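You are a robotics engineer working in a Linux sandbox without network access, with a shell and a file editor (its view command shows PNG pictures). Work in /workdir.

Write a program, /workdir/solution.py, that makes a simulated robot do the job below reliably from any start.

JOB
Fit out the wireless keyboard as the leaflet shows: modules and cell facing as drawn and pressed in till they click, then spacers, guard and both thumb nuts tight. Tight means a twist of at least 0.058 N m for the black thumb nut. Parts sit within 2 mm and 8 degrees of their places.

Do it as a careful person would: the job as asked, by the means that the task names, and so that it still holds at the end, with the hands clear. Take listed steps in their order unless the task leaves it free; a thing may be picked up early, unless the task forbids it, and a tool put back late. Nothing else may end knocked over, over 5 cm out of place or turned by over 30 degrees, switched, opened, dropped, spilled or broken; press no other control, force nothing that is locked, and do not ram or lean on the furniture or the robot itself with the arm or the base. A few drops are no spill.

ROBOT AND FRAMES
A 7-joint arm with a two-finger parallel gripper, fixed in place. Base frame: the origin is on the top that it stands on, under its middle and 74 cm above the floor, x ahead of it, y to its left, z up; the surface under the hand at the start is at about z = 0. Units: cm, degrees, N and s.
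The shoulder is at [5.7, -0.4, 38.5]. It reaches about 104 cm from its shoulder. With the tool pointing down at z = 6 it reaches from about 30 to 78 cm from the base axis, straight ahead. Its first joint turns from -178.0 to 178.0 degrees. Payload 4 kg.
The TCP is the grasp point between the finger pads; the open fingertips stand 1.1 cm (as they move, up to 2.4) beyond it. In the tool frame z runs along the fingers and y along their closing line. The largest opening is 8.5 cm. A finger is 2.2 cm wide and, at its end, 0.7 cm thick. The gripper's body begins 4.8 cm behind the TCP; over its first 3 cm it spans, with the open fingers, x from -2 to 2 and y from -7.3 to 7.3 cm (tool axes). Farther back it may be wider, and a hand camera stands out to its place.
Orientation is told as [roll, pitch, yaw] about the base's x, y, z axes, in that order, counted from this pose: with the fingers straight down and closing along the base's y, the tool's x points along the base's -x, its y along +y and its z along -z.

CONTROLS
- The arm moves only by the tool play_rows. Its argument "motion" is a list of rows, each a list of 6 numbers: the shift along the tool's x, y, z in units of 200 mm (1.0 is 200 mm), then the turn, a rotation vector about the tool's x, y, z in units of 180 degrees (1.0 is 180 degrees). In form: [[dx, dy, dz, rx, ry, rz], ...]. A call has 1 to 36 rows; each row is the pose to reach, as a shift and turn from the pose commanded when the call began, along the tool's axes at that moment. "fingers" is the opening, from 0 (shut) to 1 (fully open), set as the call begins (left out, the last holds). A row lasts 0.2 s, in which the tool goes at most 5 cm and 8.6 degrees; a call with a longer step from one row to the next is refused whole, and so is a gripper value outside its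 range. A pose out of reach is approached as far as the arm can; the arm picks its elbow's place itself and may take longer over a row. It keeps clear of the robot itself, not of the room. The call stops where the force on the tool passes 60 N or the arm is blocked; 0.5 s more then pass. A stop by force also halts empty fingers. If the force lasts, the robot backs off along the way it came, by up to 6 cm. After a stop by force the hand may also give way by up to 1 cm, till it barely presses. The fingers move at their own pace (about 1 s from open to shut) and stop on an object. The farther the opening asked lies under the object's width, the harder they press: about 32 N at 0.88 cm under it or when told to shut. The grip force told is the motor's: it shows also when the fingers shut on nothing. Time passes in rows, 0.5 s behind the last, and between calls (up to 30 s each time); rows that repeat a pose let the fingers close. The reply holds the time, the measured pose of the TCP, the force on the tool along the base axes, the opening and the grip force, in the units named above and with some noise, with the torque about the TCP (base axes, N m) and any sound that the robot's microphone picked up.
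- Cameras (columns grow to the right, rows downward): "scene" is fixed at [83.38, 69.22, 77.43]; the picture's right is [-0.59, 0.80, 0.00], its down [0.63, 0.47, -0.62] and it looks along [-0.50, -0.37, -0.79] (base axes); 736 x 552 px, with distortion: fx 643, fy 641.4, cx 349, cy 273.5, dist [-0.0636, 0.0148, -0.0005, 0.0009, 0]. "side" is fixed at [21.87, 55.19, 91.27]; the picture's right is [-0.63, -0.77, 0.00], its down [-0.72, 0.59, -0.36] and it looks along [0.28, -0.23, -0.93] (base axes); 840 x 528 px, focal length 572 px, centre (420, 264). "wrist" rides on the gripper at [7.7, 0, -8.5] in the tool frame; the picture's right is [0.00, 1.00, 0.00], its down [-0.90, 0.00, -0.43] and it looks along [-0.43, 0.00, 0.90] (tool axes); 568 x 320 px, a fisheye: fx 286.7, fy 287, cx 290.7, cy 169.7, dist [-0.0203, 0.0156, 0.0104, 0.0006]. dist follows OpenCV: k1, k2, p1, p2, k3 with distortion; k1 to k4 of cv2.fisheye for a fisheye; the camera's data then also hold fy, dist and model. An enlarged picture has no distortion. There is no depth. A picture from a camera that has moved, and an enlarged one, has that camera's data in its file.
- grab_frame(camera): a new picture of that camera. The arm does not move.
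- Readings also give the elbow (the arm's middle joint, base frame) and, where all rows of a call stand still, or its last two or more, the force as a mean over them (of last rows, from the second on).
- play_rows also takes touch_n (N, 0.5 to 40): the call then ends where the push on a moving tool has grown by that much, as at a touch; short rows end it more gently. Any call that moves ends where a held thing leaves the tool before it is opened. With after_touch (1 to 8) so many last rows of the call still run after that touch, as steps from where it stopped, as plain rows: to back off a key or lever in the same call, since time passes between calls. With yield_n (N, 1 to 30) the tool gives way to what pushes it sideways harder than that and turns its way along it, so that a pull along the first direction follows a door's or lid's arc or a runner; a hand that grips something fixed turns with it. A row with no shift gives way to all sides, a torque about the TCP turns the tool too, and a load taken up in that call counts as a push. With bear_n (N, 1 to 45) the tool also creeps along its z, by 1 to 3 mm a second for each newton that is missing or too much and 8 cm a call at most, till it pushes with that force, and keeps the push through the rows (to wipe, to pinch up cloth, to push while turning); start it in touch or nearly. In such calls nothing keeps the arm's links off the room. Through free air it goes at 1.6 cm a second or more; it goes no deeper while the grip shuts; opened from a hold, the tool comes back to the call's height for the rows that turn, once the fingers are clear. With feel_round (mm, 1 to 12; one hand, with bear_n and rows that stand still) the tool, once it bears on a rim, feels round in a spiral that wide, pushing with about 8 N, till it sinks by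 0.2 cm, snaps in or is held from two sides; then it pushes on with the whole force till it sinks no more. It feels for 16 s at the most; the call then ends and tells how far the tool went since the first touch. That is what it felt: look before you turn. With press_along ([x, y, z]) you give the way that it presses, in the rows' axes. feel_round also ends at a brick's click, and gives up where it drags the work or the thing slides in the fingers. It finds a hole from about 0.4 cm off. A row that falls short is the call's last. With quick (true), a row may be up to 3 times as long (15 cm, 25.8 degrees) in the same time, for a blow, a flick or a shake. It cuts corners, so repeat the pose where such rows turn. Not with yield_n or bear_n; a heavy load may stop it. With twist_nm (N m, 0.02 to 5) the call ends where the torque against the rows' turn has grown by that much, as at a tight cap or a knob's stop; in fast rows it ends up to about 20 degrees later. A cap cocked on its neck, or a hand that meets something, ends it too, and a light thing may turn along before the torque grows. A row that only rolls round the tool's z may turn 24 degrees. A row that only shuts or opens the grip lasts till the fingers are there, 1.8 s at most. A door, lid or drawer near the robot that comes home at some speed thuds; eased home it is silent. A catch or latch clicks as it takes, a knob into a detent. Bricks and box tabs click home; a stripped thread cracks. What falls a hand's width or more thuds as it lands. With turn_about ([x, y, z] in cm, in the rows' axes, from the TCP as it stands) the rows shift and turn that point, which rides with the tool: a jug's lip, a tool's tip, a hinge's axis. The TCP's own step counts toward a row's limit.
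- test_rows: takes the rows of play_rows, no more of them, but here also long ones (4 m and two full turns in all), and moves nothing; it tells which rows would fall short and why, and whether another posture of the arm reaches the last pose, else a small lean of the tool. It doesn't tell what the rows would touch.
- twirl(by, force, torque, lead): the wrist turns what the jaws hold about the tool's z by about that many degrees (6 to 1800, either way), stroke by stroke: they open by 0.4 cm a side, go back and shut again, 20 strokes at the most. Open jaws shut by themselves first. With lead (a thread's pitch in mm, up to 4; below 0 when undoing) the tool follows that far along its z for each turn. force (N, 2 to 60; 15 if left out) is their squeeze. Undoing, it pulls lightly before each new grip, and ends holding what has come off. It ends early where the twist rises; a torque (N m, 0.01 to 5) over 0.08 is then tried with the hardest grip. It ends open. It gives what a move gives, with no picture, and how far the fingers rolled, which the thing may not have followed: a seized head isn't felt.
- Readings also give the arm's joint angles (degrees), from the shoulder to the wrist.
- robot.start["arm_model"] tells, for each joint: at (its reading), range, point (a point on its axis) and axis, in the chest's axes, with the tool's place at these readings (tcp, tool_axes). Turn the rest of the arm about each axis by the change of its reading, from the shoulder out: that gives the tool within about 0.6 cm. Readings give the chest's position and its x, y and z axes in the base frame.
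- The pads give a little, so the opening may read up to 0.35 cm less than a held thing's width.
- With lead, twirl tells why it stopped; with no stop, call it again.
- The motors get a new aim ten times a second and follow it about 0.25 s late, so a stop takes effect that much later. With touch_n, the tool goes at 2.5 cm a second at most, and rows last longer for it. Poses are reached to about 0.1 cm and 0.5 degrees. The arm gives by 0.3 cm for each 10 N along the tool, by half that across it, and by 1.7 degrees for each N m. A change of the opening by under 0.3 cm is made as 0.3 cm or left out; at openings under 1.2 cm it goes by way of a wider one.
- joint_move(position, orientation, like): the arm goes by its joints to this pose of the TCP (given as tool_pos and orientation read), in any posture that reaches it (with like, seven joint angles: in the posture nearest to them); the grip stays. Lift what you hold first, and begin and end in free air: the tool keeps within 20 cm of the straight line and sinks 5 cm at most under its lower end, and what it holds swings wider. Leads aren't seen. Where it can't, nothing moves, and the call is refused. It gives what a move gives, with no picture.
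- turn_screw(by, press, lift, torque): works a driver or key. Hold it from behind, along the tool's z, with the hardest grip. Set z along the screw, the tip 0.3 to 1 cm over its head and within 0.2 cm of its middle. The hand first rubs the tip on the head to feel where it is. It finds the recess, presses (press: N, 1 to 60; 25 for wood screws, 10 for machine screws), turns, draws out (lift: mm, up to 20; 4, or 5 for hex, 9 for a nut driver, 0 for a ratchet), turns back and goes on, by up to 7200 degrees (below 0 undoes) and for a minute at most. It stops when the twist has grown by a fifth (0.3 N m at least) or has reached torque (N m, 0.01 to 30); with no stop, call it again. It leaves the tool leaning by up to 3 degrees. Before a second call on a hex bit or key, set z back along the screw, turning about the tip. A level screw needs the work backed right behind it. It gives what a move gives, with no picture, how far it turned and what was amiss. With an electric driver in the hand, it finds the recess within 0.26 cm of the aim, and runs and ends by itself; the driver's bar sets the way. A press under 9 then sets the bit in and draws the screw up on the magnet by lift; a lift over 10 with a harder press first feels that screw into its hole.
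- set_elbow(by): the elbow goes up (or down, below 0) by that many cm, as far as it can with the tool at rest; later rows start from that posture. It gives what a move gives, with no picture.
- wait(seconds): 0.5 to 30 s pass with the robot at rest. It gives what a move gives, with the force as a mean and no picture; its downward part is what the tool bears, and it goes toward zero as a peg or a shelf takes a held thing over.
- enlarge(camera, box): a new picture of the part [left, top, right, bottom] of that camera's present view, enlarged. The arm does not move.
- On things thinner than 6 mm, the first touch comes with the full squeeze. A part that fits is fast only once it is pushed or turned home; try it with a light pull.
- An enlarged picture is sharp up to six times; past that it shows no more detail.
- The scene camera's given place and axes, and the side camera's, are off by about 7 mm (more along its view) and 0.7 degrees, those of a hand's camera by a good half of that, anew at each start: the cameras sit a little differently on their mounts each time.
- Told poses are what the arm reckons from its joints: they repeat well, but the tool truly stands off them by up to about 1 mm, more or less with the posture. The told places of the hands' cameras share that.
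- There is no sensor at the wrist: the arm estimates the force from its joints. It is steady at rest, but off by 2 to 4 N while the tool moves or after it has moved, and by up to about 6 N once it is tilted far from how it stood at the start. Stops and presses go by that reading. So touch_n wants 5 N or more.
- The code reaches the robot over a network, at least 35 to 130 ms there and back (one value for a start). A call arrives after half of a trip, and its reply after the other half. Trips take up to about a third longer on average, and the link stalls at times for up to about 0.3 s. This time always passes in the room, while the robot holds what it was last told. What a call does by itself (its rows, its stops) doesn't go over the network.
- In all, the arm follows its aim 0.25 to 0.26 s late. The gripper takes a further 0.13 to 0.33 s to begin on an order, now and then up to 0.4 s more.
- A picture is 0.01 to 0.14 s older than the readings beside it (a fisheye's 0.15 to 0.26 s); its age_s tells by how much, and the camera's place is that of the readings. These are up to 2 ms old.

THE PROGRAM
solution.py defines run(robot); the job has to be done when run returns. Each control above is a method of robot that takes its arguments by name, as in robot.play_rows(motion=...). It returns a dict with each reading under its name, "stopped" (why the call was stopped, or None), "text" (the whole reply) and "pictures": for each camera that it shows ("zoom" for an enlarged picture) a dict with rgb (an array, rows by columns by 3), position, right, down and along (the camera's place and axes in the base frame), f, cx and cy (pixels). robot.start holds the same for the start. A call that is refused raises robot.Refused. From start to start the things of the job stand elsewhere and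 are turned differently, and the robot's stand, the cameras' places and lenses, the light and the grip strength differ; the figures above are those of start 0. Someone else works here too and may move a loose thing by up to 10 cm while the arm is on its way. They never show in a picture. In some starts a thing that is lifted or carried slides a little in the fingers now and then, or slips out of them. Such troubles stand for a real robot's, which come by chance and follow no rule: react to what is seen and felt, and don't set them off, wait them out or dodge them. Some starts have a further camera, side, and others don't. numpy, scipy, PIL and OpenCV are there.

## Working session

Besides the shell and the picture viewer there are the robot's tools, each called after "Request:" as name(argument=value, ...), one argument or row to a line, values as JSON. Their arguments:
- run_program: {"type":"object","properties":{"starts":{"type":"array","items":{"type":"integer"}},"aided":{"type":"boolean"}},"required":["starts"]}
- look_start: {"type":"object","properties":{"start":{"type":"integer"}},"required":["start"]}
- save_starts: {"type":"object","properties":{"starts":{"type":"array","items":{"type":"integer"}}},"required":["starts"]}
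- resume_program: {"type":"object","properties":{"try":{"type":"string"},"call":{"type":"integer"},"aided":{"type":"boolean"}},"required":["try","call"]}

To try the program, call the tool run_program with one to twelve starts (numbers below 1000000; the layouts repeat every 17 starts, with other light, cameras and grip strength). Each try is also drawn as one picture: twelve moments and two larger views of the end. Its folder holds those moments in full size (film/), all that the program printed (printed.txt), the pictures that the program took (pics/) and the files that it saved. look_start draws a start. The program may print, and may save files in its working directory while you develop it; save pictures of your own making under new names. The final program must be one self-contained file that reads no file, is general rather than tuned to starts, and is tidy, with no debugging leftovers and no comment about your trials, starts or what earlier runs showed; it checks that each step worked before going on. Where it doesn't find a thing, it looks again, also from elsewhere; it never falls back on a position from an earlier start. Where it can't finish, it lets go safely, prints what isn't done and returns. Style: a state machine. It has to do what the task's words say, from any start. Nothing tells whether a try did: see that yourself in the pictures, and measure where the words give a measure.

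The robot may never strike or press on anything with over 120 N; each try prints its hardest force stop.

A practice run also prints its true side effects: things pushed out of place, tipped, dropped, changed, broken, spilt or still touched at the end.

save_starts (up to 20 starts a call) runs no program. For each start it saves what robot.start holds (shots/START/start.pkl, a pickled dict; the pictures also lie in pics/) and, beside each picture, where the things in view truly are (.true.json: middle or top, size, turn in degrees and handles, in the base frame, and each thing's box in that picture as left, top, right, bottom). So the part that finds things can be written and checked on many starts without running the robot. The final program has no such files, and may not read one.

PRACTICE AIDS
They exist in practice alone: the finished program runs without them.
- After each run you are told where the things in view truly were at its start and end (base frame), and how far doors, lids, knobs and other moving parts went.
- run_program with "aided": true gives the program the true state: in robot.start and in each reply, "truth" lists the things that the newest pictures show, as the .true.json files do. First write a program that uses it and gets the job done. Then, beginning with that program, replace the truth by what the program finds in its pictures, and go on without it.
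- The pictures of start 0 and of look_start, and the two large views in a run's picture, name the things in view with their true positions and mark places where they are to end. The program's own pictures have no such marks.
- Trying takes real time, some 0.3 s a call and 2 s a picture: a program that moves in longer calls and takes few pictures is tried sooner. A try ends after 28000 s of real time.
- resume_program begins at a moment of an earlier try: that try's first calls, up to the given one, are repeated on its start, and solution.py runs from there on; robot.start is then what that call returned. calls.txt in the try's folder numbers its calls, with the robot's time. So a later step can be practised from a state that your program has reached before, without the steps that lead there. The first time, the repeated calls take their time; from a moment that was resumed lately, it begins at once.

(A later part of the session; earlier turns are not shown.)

```bash
cd /workdir; cut -c1-170 runs/020_start16/log.txt | grep -v "^   == .* \(line_up\|push_in\|bring\|begin\)"
```

```text
   test 18 every row is in reach
   held support 0.89 [ 0.06  0.01 -0.    0.16  0.08  0.05] (pic 1)
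   keyboard support 0.90 [-0.02  0.01 -0.  ] (pic 2)
   held support 0.89 [-0.02  0.02 -0.02  0.02  0.12  0.08]
   touch True height 0.53 entry 0.55 [ 0.03 -0.04  0.53 -0.19  0.17  0.07]
   bear 12 5.88 [-2.6, -3.2, 11.8]
!!     ['heard: snap']
   bear 20 5.44 [-3.3, -2.8, 12.1]
   eased 5.42 [-2.1, -1.1, 4.5]
   == [3] call 127 check blue module t=235 (pic 3)
   check support 0.91 aside 0.01 above 0.04 tilt 0.5
   == [5] call 129 pick red module t=236
   grasp width 1.6 open 2.7 lean 0 work 0.0 cost 0.02 (pic 4)
   hover support 0.93 [ 0.01 -0.02  0.01  0.08 -0.05  0.03]
   shut 1.6 23.2 (pic 5)
   held support 0.84 [-0.04 -0.01 -0.03  0.27 -1.17  0.02]
   held support 0.75 [ 0.03 -0.03 -0.01  0.02  0.27  0.07] (pic 7)
   keyboard support 0.95 [ 0.03 -0.01 -0.02] (pic 8)
   held support 0.77 [ 0.04  0.    0.02 -0.08  0.18 -0.11]
   touch True height 0.48 entry 0.55 [ 0.   -0.03  0.48  0.09 -0.23  0.09]
   bear 12 5.8 [-5.2, -2.5, 12.5]
!!     ['heard: snap']
   bear 20 5.36 [-6.1, -2.9, 15.8]
   eased 5.36 [-2.5, -1.6, 3.7]
   == [9] call 157 check red module t=285 (pic 9)
   check support 0.90 aside 0.11 above 0.07 tilt 1.3
   == [11] call 159 pick purple module t=286
   grasp width 1.4 open 2.5 lean 0 work 0.0 cost 0.02 (pic 10)
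   hover support 0.94 [ 0.01 -0.    0.   -0.06  0.02  0.  ]
   shut 1.4 22.7 (pic 11)
   held support 0.81 [-0.03 -0.02 -0.03 -0.25 -0.2   0.24]
   test 32 would fall short: row 25, 26, 27, 28, 29, 30, 31, 32 (row 25: joint 7 at its end (1 is at the shoulder); short by 1.5 cm and 0.0 degrees; another post
   test 23 would fall short: row 19, 20, 21, 22, 23 (row 19: joint 7 at its end (1 is at the shoulder); short by 1.5 cm and 5.0 degrees; another posture of the a
   test 34 would fall short: row 27, 28, 29, 30, 31, 32, 33, 34 (row 27: joint 7 at its end (1 is at the shoulder); short by 1.5 cm and 0.0 degrees; another post
   held support 0.73 [ 0.03  0.01  0.02 -0.15  0.05  0.17] (pic 13)
   keyboard support 0.95 [ 0.01 -0.01 -0.01] (pic 14)
   held support 0.69 [-0.03  0.02 -0.03  0.08 -2.08 -0.3 ]
   touch True height 0.52 entry 0.55 [ 0.05 -0.04  0.52 -0.01  0.14  0.38]
   bear 12 5.7 [-3.4, -2.6, 11.8]
!!     ['heard: snap']
   bear 20 5.36 [-3.1, -3.1, 17.0]
   eased 5.36 [-0.4, -0.9, 3.9]
   == [15] call 190 check purple module t=334 (pic 15)
   check support 0.83 aside 0.01 above -0.02 tilt 0.4
   == [17] call 192 pick cell t=335
   grasp width 1.4 open 2.0 lean 10 work 0.0 cost 0.63 (pic 16)
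   hover support 0.76 [-0.04  0.02  0.01 -0.06 -0.1   0.03]
   floor felt; spare 0.18 growth -0.04 change -0.03
   shut 1.44 22.6 (pic 17)
   held support 0.67 [-0.03  0.01 -0.04 -0.   -0.02 -0.18]
   held support 0.66 [ 0.01 -0.06  0.01 -0.02 -0.13 -0.06] (pic 19)
   keyboard support 0.87 [0.01 0.02 0.02] (pic 20)
   held support 0.78 [ 0.02  0.02 -0.03 -0.05  0.4   0.02]
   touch True height 0.55 entry 1.25 [ 0.01  0.02  0.55  0.11 -0.08 -0.16]
!!     ['heard: snap']
   bear 12 5.08 [-0.4, -3.1, 8.1]
   eased 5.08 [0.9, -2.8, 4.8]
   == [21] call 226 check cell t=392 (pic 21)
   check support 0.85 aside 0.09 above 0.31 tilt 1.3
!! check: the cell does not look seated
   == [22] call 228 recover cell t=393
   == [23] call 229 locate cell t=396 (pic 22) (pic 23)
   examine cell: credit 3.23 support 0.72 tilt 172 yaw -135 [44.6  10.99  3.07] 1
   == [24] call 235 press_home cell t=409
   == [25] call 235 check cell t=409 (pic 24)
   check support 0.83 aside 0.11 above 0.11 tilt 0.3
   == [27] call 236 pick left spacer t=409
   grasp width 1.2 open 2.3 lean 0 work 0.0 cost 0.01 (pic 25)
   hover support 0.87 [-0.02 -0.01  0.    0.02 -0.02  0.33]
   shut 1.21 23.1 (pic 26)
   held support 0.89 [ 0.02  0.01 -0.04  0.23 -0.56  0.03]
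   held support 0.95 [ 0.02  0.02 -0.04 -0.04  0.09  0.05] (pic 28)
   keyboard support 0.88 [0.02 0.04 0.01] (pic 29)
   held support 0.97 [ 0.01 -0.01  0.01 -0.   -0.2  -0.02]
   touch True height 0.07 entry 2.89 [ 0.01 -0.02  0.07 -0.02  0.04  0.08]
   == [31] call 261 check left spacer t=451 (pic 30)
   check support 0.82 aside 0.01 above 0.05 tilt 0.7
   == [33] call 263 pick right spacer t=452
   grasp width 1.2 open 2.3 lean 0 work 0.0 cost 0.00 (pic 31)
   hover support 0.83 [ 0.01  0.02  0.   -0.09 -0.08  0.26]
   shut 1.17 23.1 (pic 32)
   held support 0.96 [ 0.03  0.   -0.04 -0.06 -0.36 -0.8 ]
   held support 0.92 [-0.   -0.   -0.   -0.08  0.01 -0.42] (pic 34)
   keyboard support 0.92 [0.07 0.01 0.  ] (pic 35)
   held support 0.90 [ 0.    0.   -0.01  0.11 -0.14  0.09]
   touch True height 0.13 entry 2.89 [-0.07 -0.04  0.13  0.04  0.   -0.21]
   == [37] call 288 check right spacer t=490 (pic 36)
   check support 0.28 aside 0.18 above 0.12 tilt 1.9
!! check: the right spacer does not look seated
   == [38] call 290 recover right spacer t=491
   == [39] call 291 locate right spacer t=494 (pic 37) (pic 38)
   examine right spacer: credit 0.35 support 0.90 tilt 180 yaw 164 [55.44 21.7   3.18] 1 (pic 39) (pic 40) (pic 41) (pic 42)
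   examine right spacer: credit 1.19 support 0.89 tilt 180 yaw -137 [55.44 21.69  3.19] 2
   == [40] call 309 press_home right spacer t=520
   == [41] call 309 check right spacer t=520 (pic 43)
   check support 0.85 aside 0.12 above 0.01 tilt 1.5
   == [43] call 310 pick guard t=520
   grasp width 5.4 open 6.5 lean 0 work 0.0 cost 0.01 (pic 44)
   hover support 0.84 [ 0.02  0.02 -0.01 -0.06  0.06  0.06]
   shut 5.38 22.6 (pic 45)
   held support 0.55 [ 0.01 -0.01 -0.05  0.02 -0.57 -0.26]
   held support 0.48 [ 0.    0.01 -0.03  0.01  0.07 -0.08] (pic 47)
   held support 0.63 [ 0.01 -0.02  0.06  0.02  0.38  0.11]
   touch True height 0.02 entry 0.89 [ 0.01  0.02  0.02 -0.04  0.26 -0.14]
   == [47] call 334 check guard t=559 (pic 48)
   check support 0.85 aside 0.04 above -0.03 tilt 0.4
   == [49] call 336 pick left thumb nut t=560
   grasp width 1.6 open 2.7 lean 0 work 0.0 cost 0.01 (pic 49)
   hover support 0.70 [ 0.05  0.05  0.   -0.01 -0.    0.06]
   shut 1.56 22.5 (pic 50)
   held support 0.74 [ 0.01  0.   -0.05 -0.13 -0.18 -0.03]
   held support 0.79 [ 0.04  0.01 -0.03 -0.25  0.08 -0.05] (pic 52)
   keyboard support 0.46 [ 0.02  0.04 -0.  ] (pic 53)
   held support 0.76 [ 0.01 -0.01 -0.01 -0.02  0.27  0.03]
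   touch True height 0.49 entry 0.59 [ 0.01 -0.01  0.49 -0.04  0.15 -0.21]
   == [53] call 360 tighten left thumb nut t=596
   twirl 720.0 None 7.54
   twirl 720.0 None 7.47
   twirl 720.0 None 7.37
   twirl 12.0 the twist at the wrist rose to the torque asked for 7.36
   twirl 2.0 the twist at the wrist rose to the torque asked for 7.35
   == [54] call 366 check left thumb nut t=788 (pic 54)
   check support 0.63 aside 0.07 above 0.03 tilt 0.7
   == [56] call 368 pick right thumb nut t=789
   grasp width 1.6 open 2.7 lean 1 work 0.0 cost 0.01 (pic 55)
   hover support 0.56 [ 0.01  0.03  0.   -0.   -0.01  0.03]
   shut 1.6 23.0 (pic 56)
   held support 0.61 [ 0.02  0.03 -0.03  0.   -0.64 -0.15]
   held support 0.53 [ 0.02 -0.01 -0.01 -0.15 -0.21 -0.27] (pic 58)
   keyboard support 0.63 [-0.04 -0.05  0.  ] (pic 59)
   held support 0.56 [ 0.02  0.    0.01 -0.05  0.36 -0.13]
   touch True height 0.43 entry 0.59 [-0.    0.03  0.43 -0.1   0.31 -0.07]
   == [60] call 396 tighten right thumb nut t=838
   twirl 720.0 None 7.49
   twirl 720.0 None 7.36
   twirl 720.0 None 7.14
   twirl 12.0 the twist at the wrist rose to the torque asked for 7.14
   twirl 2.0 the twist at the wrist rose to the torque asked for 7.12
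   == [61] call 402 check right thumb nut t=1029 (pic 60)
   check support 0.67 aside 0.07 above 0.12 tilt 0.5
   == [63] call 404 finish  t=1030
!! The keyboard is fitted out.
```

View /workdir/runs/020_start16/film.png

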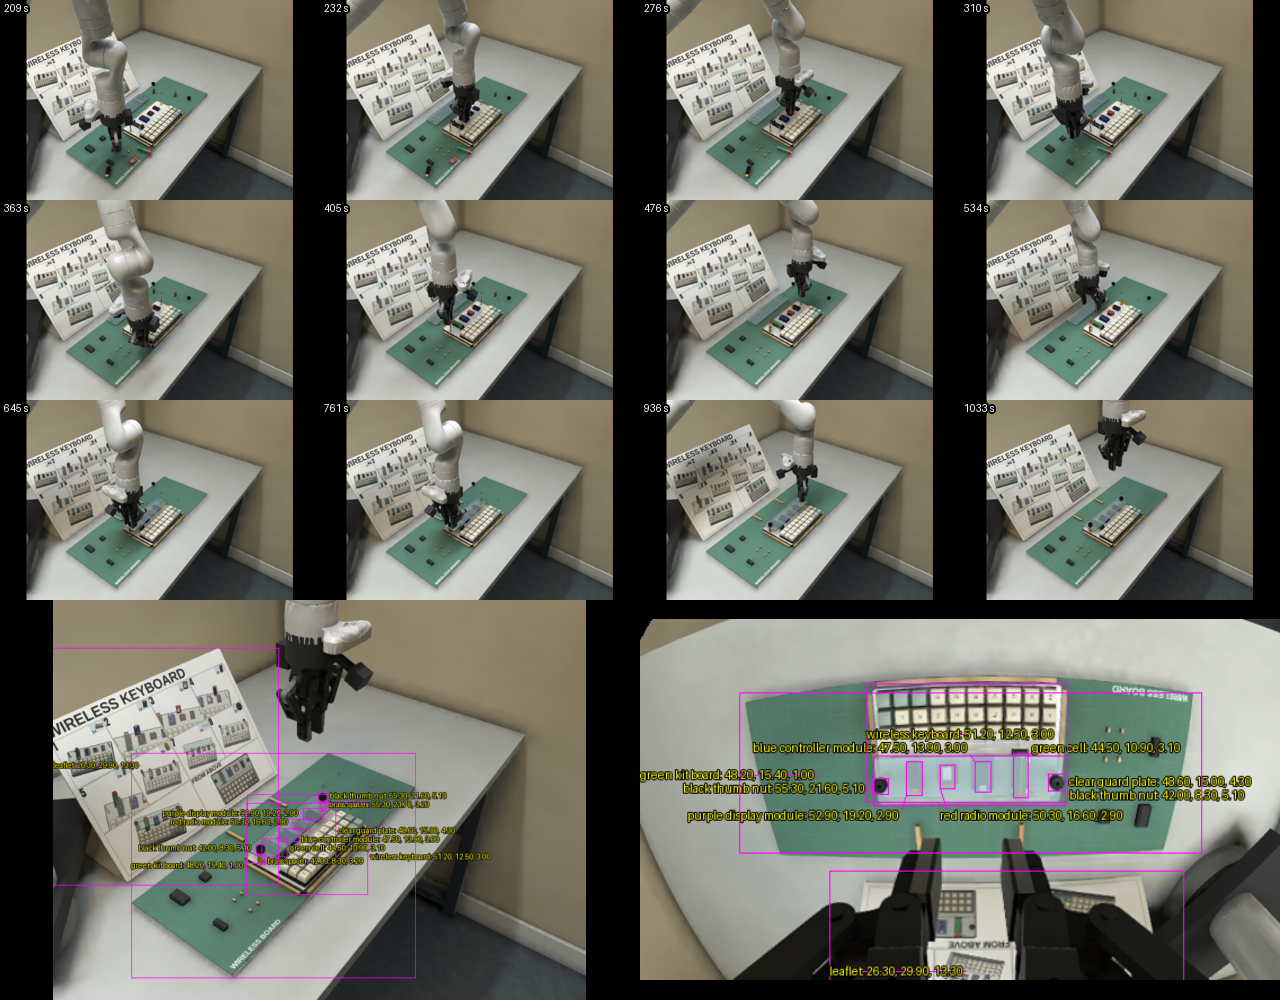

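```bash
cd /workdir; ls; ls src dev runs | head -120; wc -l src/*
```

```text
__pycache__
dev
pics
runs
shots
solution.py
src
src_old
start0
v
dev:
ba.py
ba3.pkl
base.py
cal
collect.py
cols.pkl
common.py
dbg.py
ds.py
e1.py
ed.py
fit2.py
fit_kb.py
fit_parts.py
mk.sh
mont.py
ortho.py
resume.py
t1.py
t10.py
t11.py
t12.py
t13.py
t14.py
t15.py
t16.py
t17.py
t2.py
t3.py
t4.py
t5.py
t6.py
t7.py
t8.py
t9.py
t_board.py
t_grip.py
t_kin.py
t_stand.py
vis0.py
x1.py
x2.py
x3.py

runs:
003_start3
004_start3
005_start3
006_start3
007_start3
008_start10
009_start0
009_start2
009_start3
009_start4
009_start5
009_start7
010_start1
010_start11
010_start12
010_start13
010_start14
010_start15
010_start16
010_start6
010_start8
010_start9
011_start16
012_start16
013_start16
014_start16
015_start16
016_start16
017_start16
018_start16
019_start16
020_start16

src:
s0_geom.py
s1_models.py
s2_vision.py
s3_arm.py
s4_plan.py
s5_eyes.py
s6_job.py
  182 src/s0_geom.py
  102 src/s1_models.py
  343 src/s2_vision.py
  189 src/s3_arm.py
  360 src/s4_plan.py
  152 src/s5_eyes.py
  431 src/s6_job.py
 1759 total
```

```bash
cd /workdir; cat src/s0_geom.py src/s1_models.py
```

```text
"""Fits out the wireless keyboard: three modules, the cell, two spacers, the guard and two thumb nuts.

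Lengths are in cm, angles in degrees, and poses are 4 x 4 matrices in the robot's base frame.
Every thing is known as a set of painted convex solids. The same solids serve to find it in the
pictures and to keep the hand clear of it.
"""
import collections
import functools
import itertools

import cv2
import numpy as np
from scipy.linalg import block_diag
from scipy.ndimage import gaussian_filter
from scipy.optimize import least_squares
from scipy.spatial import ConvexHull
from scipy.spatial.transform import Rotation

X, Y, Z = np.eye(3)


class Setback(Exception):
    """A step did not work; the state machine decides how to go on."""


class Refusal(Setback):
    """The robot would not take an order, and nothing moved."""


# ---------------------------------------------------------------- geometry

def turn(vector):
    return cv2.Rodrigues(np.radians(np.asarray(vector, float)))[0]


def turn_of(R):
    return np.degrees(Rotation.from_matrix(R[:3, :3]).as_rotvec())


def pose(p=(0, 0, 0), R=None):
    T = np.eye(4)
    T[:3, 3] = p
    if R is not None:
        T[:3, :3] = R
    return T


def inverse(T):
    return pose(-T[:3, :3].T @ T[:3, 3], T[:3, :3].T)


def carry(T, points):
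    return np.asarray(points, float) @ T[:3, :3].T + T[:3, 3]


def nudged(T, shift=(0, 0, 0), spin=(0, 0, 0)):
    """The pose shifted, and turned about its own origin, along the axes of its parent frame."""
    return pose(T[:3, 3] + shift, turn(spin) @ T[:3, :3])


def gap(A, B):
    """The shift and the turn that lead from pose A to pose B."""
    return np.r_[B[:3, 3] - A[:3, 3], turn_of(B[:3, :3] @ A[:3, :3].T)]


def norm(v):
    return np.linalg.norm(v, axis=-1)


def unit(v):
    return v / (norm(v)[..., None] + 1e-12)


def angle(a, b):
    return np.degrees(np.arccos(np.clip(unit(a) @ unit(b), -1, 1)))


def wrap(a):
    return (a + 180) % 360 - 180


def heading(v):
    return np.degrees(np.arctan2(v[1], v[0]))


def righting(a, b=Z):
    """The least turn that brings direction a to direction b."""
    axis = np.cross(a, b)
    return turn(unit(axis if norm(axis) > 1e-9 else np.cross(a, X + 0.3 * Y)) * angle(a, b))


def level(T, z):
    """The pose set upright at the height z."""
    return pose([T[0, 3], T[1, 3], z], righting(T[:3, 2]) @ T[:3, :3])


def hand_axes(azimuth, pitch=0.0, roll=0.0):
    """Fingers down and the camera toward azimuth; a pitch above 0 leans the hand away from the camera's side."""
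    return turn(Z * azimuth) @ np.diag([1.0, -1.0, -1.0]) @ turn(Y * pitch) @ turn(X * roll)


def span(half, middle=0.0):
    return middle - half, middle + half


def box(x, y, z):
    return np.array(list(itertools.product(x, y, z)), float)


def ring(radius, z, sides=24, at=(0, 0)):
    a = np.arange(sides) * 2 * np.pi / sides
    return np.c_[at[0] + radius * np.cos(a), at[1] + radius * np.sin(a), np.full(sides, z)]


def rod(radius, z, sides=24, at=(0, 0)):
    return np.vstack([ring(radius, height, sides, at) for height in z])


def skin(x, y, z, step):
    """Points spread over the faces of a box."""
    axes = [np.linspace(a, b, max(2, int(np.ceil(abs(b - a) / step)) + 1)) for a, b in (x, y, z)]
    grid = box(*axes)
    return grid[((grid == grid.min(0)) | (grid == grid.max(0))).any(1)]


class Shape:
    """Painted convex solids, with points strung along their edges."""

    def __init__(self, solids, spacing=0.1):
        self.paints = np.array([paint for paint, _ in solids])
        self.solids = [np.asarray(points, float) for _, points in solids]
        self.corners = np.vstack(self.solids)
        planes, edges = [], []
        for k, points in enumerate(self.solids):
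            hull = ConvexHull(points)
            faces = hull.equations
            planes.append(np.unique(faces.round(6), axis=0))
            for i, j in [(i, j) for i, row in enumerate(hull.neighbors) for j in row if j > i]:
                bend = faces[i, :3] @ faces[j, :3]
                a, b = points[list(set(hull.simplices[i]) & set(hull.simplices[j]))]
                if bend < 0.99999 and norm(b - a) > 0.01:
                    count = max(1, int(norm(b - a) / spacing))
                    rest = np.r_[unit(b - a), faces[i, :3], faces[j, :3], bend > 0.85, k]
                    edges += [np.r_[a + (b - a) * (n + 0.5) / count, rest] for n in range(count)]
        self.first = np.cumsum([0] + [len(p) for p in planes[:-1]])
        self.planes = np.vstack(planes).astype(np.float32)
        edges = np.array(edges)
        self.dots, self.tangents, self.left, self.right = np.split(edges[:, :12], 4, axis=1)
        self.smooth, self.owner = edges[:, 12] > 0, edges[:, 13].astype(int)
        self.low, self.high, self.radius = self.corners.min(0), self.corners.max(0), norm(self.corners).max()
        hull = np.unique(ConvexHull(self.corners).equations.round(3), axis=0)
        stable = hull[((-hull[:, :3] * hull[:, 3:]) @ hull[:, :3].T + hull[:, 3]).max(1) < 0.04]
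        self.ups, self.heights = unit(-stable[:, :3]), -stable[:, 3]
        self.bold = np.array([norm(np.ptp(points, axis=0)) > 0.65 for points in self.solids])[self.owner]

    def cast(self, origin, rays):
        """For each ray, the solid that it meets first (-1 for none) and how far off that is."""
        slope = self.planes[:, :3] @ rays.T.astype(np.float32)
        slope[slope == 0] = 1e-9
        far = -(self.planes[:, :3] @ origin + self.planes[:, 3]).astype(np.float32)[:, None] / slope
        enter = np.maximum.reduceat(np.where(slope < 0, far, -np.inf), self.first)
        leave = np.minimum.reduceat(np.where(slope > 0, far, np.inf), self.first)
        enter[(enter >= leave) | (enter < 0)] = np.inf
        depth = enter.min(0)
        return np.where(np.isfinite(depth), enter.argmin(0), -1), depth

    def edges_seen(self, eye, fine=True):
        """The indices of the edge points that show from there; those of tiny solids only if fine."""
        toward, paints = eye - self.dots, self.paints[self.owner]
        left, right = (self.left * toward).sum(1) > 0, (self.right * toward).sum(1) > 0
        index = np.flatnonzero(np.where(self.smooth, left != right, left | right | (paints == "glass"))
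                               & (self.bold | fine) & (paints != "unseen"))
        toward, aside = toward[index], 0.02 * unit(np.cross(self.tangents[index], toward[index]))
        open_air = self.cast(eye, unit(-toward))[1] > norm(toward) - np.where(self.smooth[index], 0.3, 0.03)
        beside = [self.cast(eye, unit(s * aside - toward))[0] == self.owner[index] for s in (-1, 1)]
        return index[open_air & (beside[0] | beside[1]) | (paints[index] == "glass")]

    def distance(self, points):
        """How far each point lies outside the solids, at the least."""
        heights = self.planes[:, :3] @ points.T.astype(np.float32) + self.planes[:, 3:]
        return np.maximum.reduceat(heights, self.first).min(0)


# ---------------------------------------------------------------- the things

COLOURS = dict(white=(200, 200, 200), black=(35, 35, 38), hole=(5, 5, 5), blue=(30, 50, 130), red=(150, 40, 35),
               purple=(80, 35, 110), gold=(170, 135, 65), steel=(120, 120, 120), unseen=(170, 170, 160))

# Each paint's shades, from the dullest to the one under glare.
SHADES = dict(blue=[(12, 22, 60), (25, 42, 105), (70, 80, 145), (165, 168, 200)],
              red=[(70, 12, 14), (140, 30, 34), (160, 85, 92), (215, 175, 185)],
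              purple=[(45, 18, 70), (90, 45, 130), (130, 100, 160), (185, 165, 205)],
              green=[(8, 42, 18), (28, 95, 48), (60, 160, 95), (85, 170, 115)],
              gold=[(22, 35, 10), (55, 65, 22), (100, 75, 22), (185, 135, 45), (235, 210, 110)],
              black=[(8, 18, 14), (12, 12, 12), (30, 30, 33), (65, 65, 72)],
              steel=[(85, 85, 85), (140, 140, 145), (245, 245, 255)],
              hole=[(0, 0, 0), (12, 7, 3)])

TELLTALES = dict(blue=dict(blue=1), red=dict(red=1), purple=dict(purple=1, black=0.3, gold=0.3), cell=dict(green=1, red=1),
                 spacer=dict(gold=1), nut=dict(black=1))

# The kit's frame lies on the table under the middle of the green board: x to the right, y toward the leaflet.
BOARD_TOP, DECK, ROW = 1.0, 2.2, -0.65
SOCKET_TOP, STUD_TOP, STUDS, HOLDER = DECK + 0.7, DECK + 2.89, (-9.4, 9.4), -5.8
SOCKETS = dict(blue=(-1.6, 1.052, 1.675, 0.762, 12), red=(2.3, 0.921, 0.914, 0.635, 6), purple=(6.0, 0.67, 1.294, 0.381, 9))


def keyboard_solids():
    solids = [("white", box(span(10.2), (-5.0, 2.17), (DECK - 0.01, DECK))),
              ("unseen", box(span(9.65), (-10.4, -4.65), (DECK, DECK + 1.65)))]
    for paint, (x, half_x, half_y, row, count) in SOCKETS.items():
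        solids += [(paint, box(span(half_x + 0.257, x), span(half_y + 0.257, ROW), (DECK, DECK + 0.003))),
                   ("black", box(span(half_x, x), span(half_y, ROW), (DECK, SOCKET_TOP)))]
    for x in STUDS:
        solids += [("gold", rod(0.553, (DECK, DECK + 0.003), 24, (x, ROW))),
                   ("steel", np.vstack([rod(0.198, (DECK, STUD_TOP - 0.19), 16, (x, ROW)), ring(0.08, STUD_TOP, 16, (x, ROW))]))]
    solids.append(("black", box(span(0.941, HOLDER), span(2.843, ROW), (DECK, DECK + 0.163))))
    for paint, side in (("red", 1), ("black", -1)):
        solids.append((paint, box(span(0.589, HOLDER), span(0.137, ROW + side * 2.708), (DECK, DECK + 1.378))))
        solids += [("steel", box(span(0.084, HOLDER + x), span(0.3, ROW + side * 1.8), (DECK, DECK + 1.08))) for x in (-0.841, 0.841)]
    return solids


def fixture_solids():
    """The keyboard's nest, and the foam blocks, pegs, rails and pins that the parts came on."""
    wood = [box(span(11.1), (-11.5, 3.0), (0, DECK - 0.2))]
    wood += [box(span(0.2, x), span(0.3, y), (0, 1.65)) for x in span(0.93, -17.5) for y in span(1.8, -4)]
    wood += [box(span(0.3, x), span(2.2, 8.5), (0, 1.7)) for x in span(6.4)]
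    wood += [rod(0.17, (0, 2.0), 8, (x, y)) for x in (17, 23) for y in (4.5, -4)]
    foam = [box(span(half_x, x), span(half_y, y), (0, 1.7))
            for x, y, half_x, half_y in ((-23.5, 5.5, 1.05, 1.7), (-17.5, 5.5, 0.92, 0.95), (-23.5, -4, 0.67, 1.3))]
    return [("gold", points) for points in wood] + [("black", points) for points in foam]


def leaflet_solids():
    """A leaning sheet on a prop, printed with a frame of panels; its origin lies under the middle of its foot."""
    face = pose([0, 0, 0.3], turn(X * 60))
    panels = [box(x, y, (0, 0.01)) for x in ((-20.1, 0), (0, 20.1)) for y in ((1.0, 9.75), (9.75, 18.45), (18.45, 27.25))]
    return [("paper", carry(face, points)) for points in panels + [box(span(21), (0.15, 30.3), (-0.4, 0))]] \
        + [("unseen", [(x, y, z) for x in span(20.9) for y, z in ((0.6, 0), (15.4, 26), (19.5, 0))])]


KEYBOARD = Shape(keyboard_solids(), 0.15)
BOARD = Shape([("mat", box(span(29), span(11.5), (0, BOARD_TOP)))], 50)
FIXTURES = Shape(fixture_solids(), 5)
LEAFLET = Shape(leaflet_solids(), 0.5)
STAND = Shape([("unseen", box((-9, 15), (-12, 23), (0, 10.3))), ("unseen", rod(6, (0, 30), 8, (6, 0))),
               ("unseen", rod(5, (0, 90), 8, (-3, 17)))], 50)
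LEAFLET_ZONE = Shape([("unseen", [(x, y, z) for x in (-34, 34) for y, z in ((12, 0), (26, 27), (40, 27), (40, 0))])], 50)


def module_solids(paint, half_x, half_y, fittings, pads=True):
    """A module's frame lies in the middle of its board; its marked end is toward y."""
    row, count = SOCKETS[paint][3:]
    solids = [(paint, box(span(half_x), span(half_y), span(0.08)))]
    solids += [(finish, box(span(half), y, (0.08, top))) for finish, half, y, top in fittings]
    for x in (-row, row):
        solids.append(("black", box(span(0.125, x), span(0.127 * count), (-0.33, -0.08))))
        for y in (np.arange(count) - (count - 1) / 2) * 0.254:
            solids.append(("gold", box(span(0.034, x), span(0.034, y), (-0.88, -0.33))))
            solids += [("gold", rod(0.097, (0.08, 0.082), 12, (x, y)))] * pads
    return solids


def lying(points):
    return points[:, [0, 2, 1]]


SHAPES = dict(
    blue=Shape(module_solids("blue", 0.9, 1.65, [("steel", 0.41, (1.04, 1.7), 0.4), ("black", 0.35, (-0.6, 0.1), 0.175)])),
    red=Shape(module_solids("red", 0.8, 1.4, [("steel", 0.485, (-1.18, 0.28), 0.3)])),
    purple=Shape(module_solids("purple", 0.7, 1.9, [("black", 0.6, (-1.8, 1.2), 0.295), ("gold", 0.45, (1.2, 1.91), 0.195)], False)),
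    cell=Shape([("green", lying(rod(0.705, (-2.33, 1.25)))), ("red", lying(rod(0.705, (1.25, 2.34)))),
                ("steel", lying(rod(0.7, (-2.48, -2.33)))), ("steel", lying(rod(0.27, (2.34, 2.48))))]),
    spacer=Shape([("gold", rod(0.6, span(1.0), 6)), ("hole", rod(0.22, span(1.002), 6))]),
    nut=Shape([("black", np.vstack([rod(0.79, (-0.28, 0.34)), rod(0.73, (-0.35, 0.42)), ring(0.44, -0.45)])), ("black", rod(0.44, (-0.88, -0.45))),
               ("hole", rod(0.21, (-0.882, 0.422)))]))
SHAPES["guard"] = Shape([("glass", np.vstack([rod(0.5, span(0.15), 16, (x, y)) for x in span(9.7) for y in span(2.2)]))]
                        + [("glass", rod(0.22, span(0.15), 16, (x, 0))) for x in STUDS], 0.12)
MARKS = dict(dict.fromkeys(SOCKETS, [1.5 * Y, -1.5 * Y, X]), cell=[2 * Y, -2 * Y], spacer=[Z, -Z], nut=[Z, -Z])

# The grips from straight above with which a part can be seated: the pads' offsets along it, and their depths below its origin.
SEATING_GRIPS = dict(dict.fromkeys(SOCKETS, ((0, -0.3, 0.3, -0.6, 0.6), (0.2,))), cell=((0, -0.25, 0.25), (0.45, 0.3)),
                     spacer=((0, -0.4, 0.4), (0.4, 0.1, -0.2)), nut=((0,), (0.5, 0.3)), guard=((1.4,), (0.4, 0.2, 0.05)))
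```

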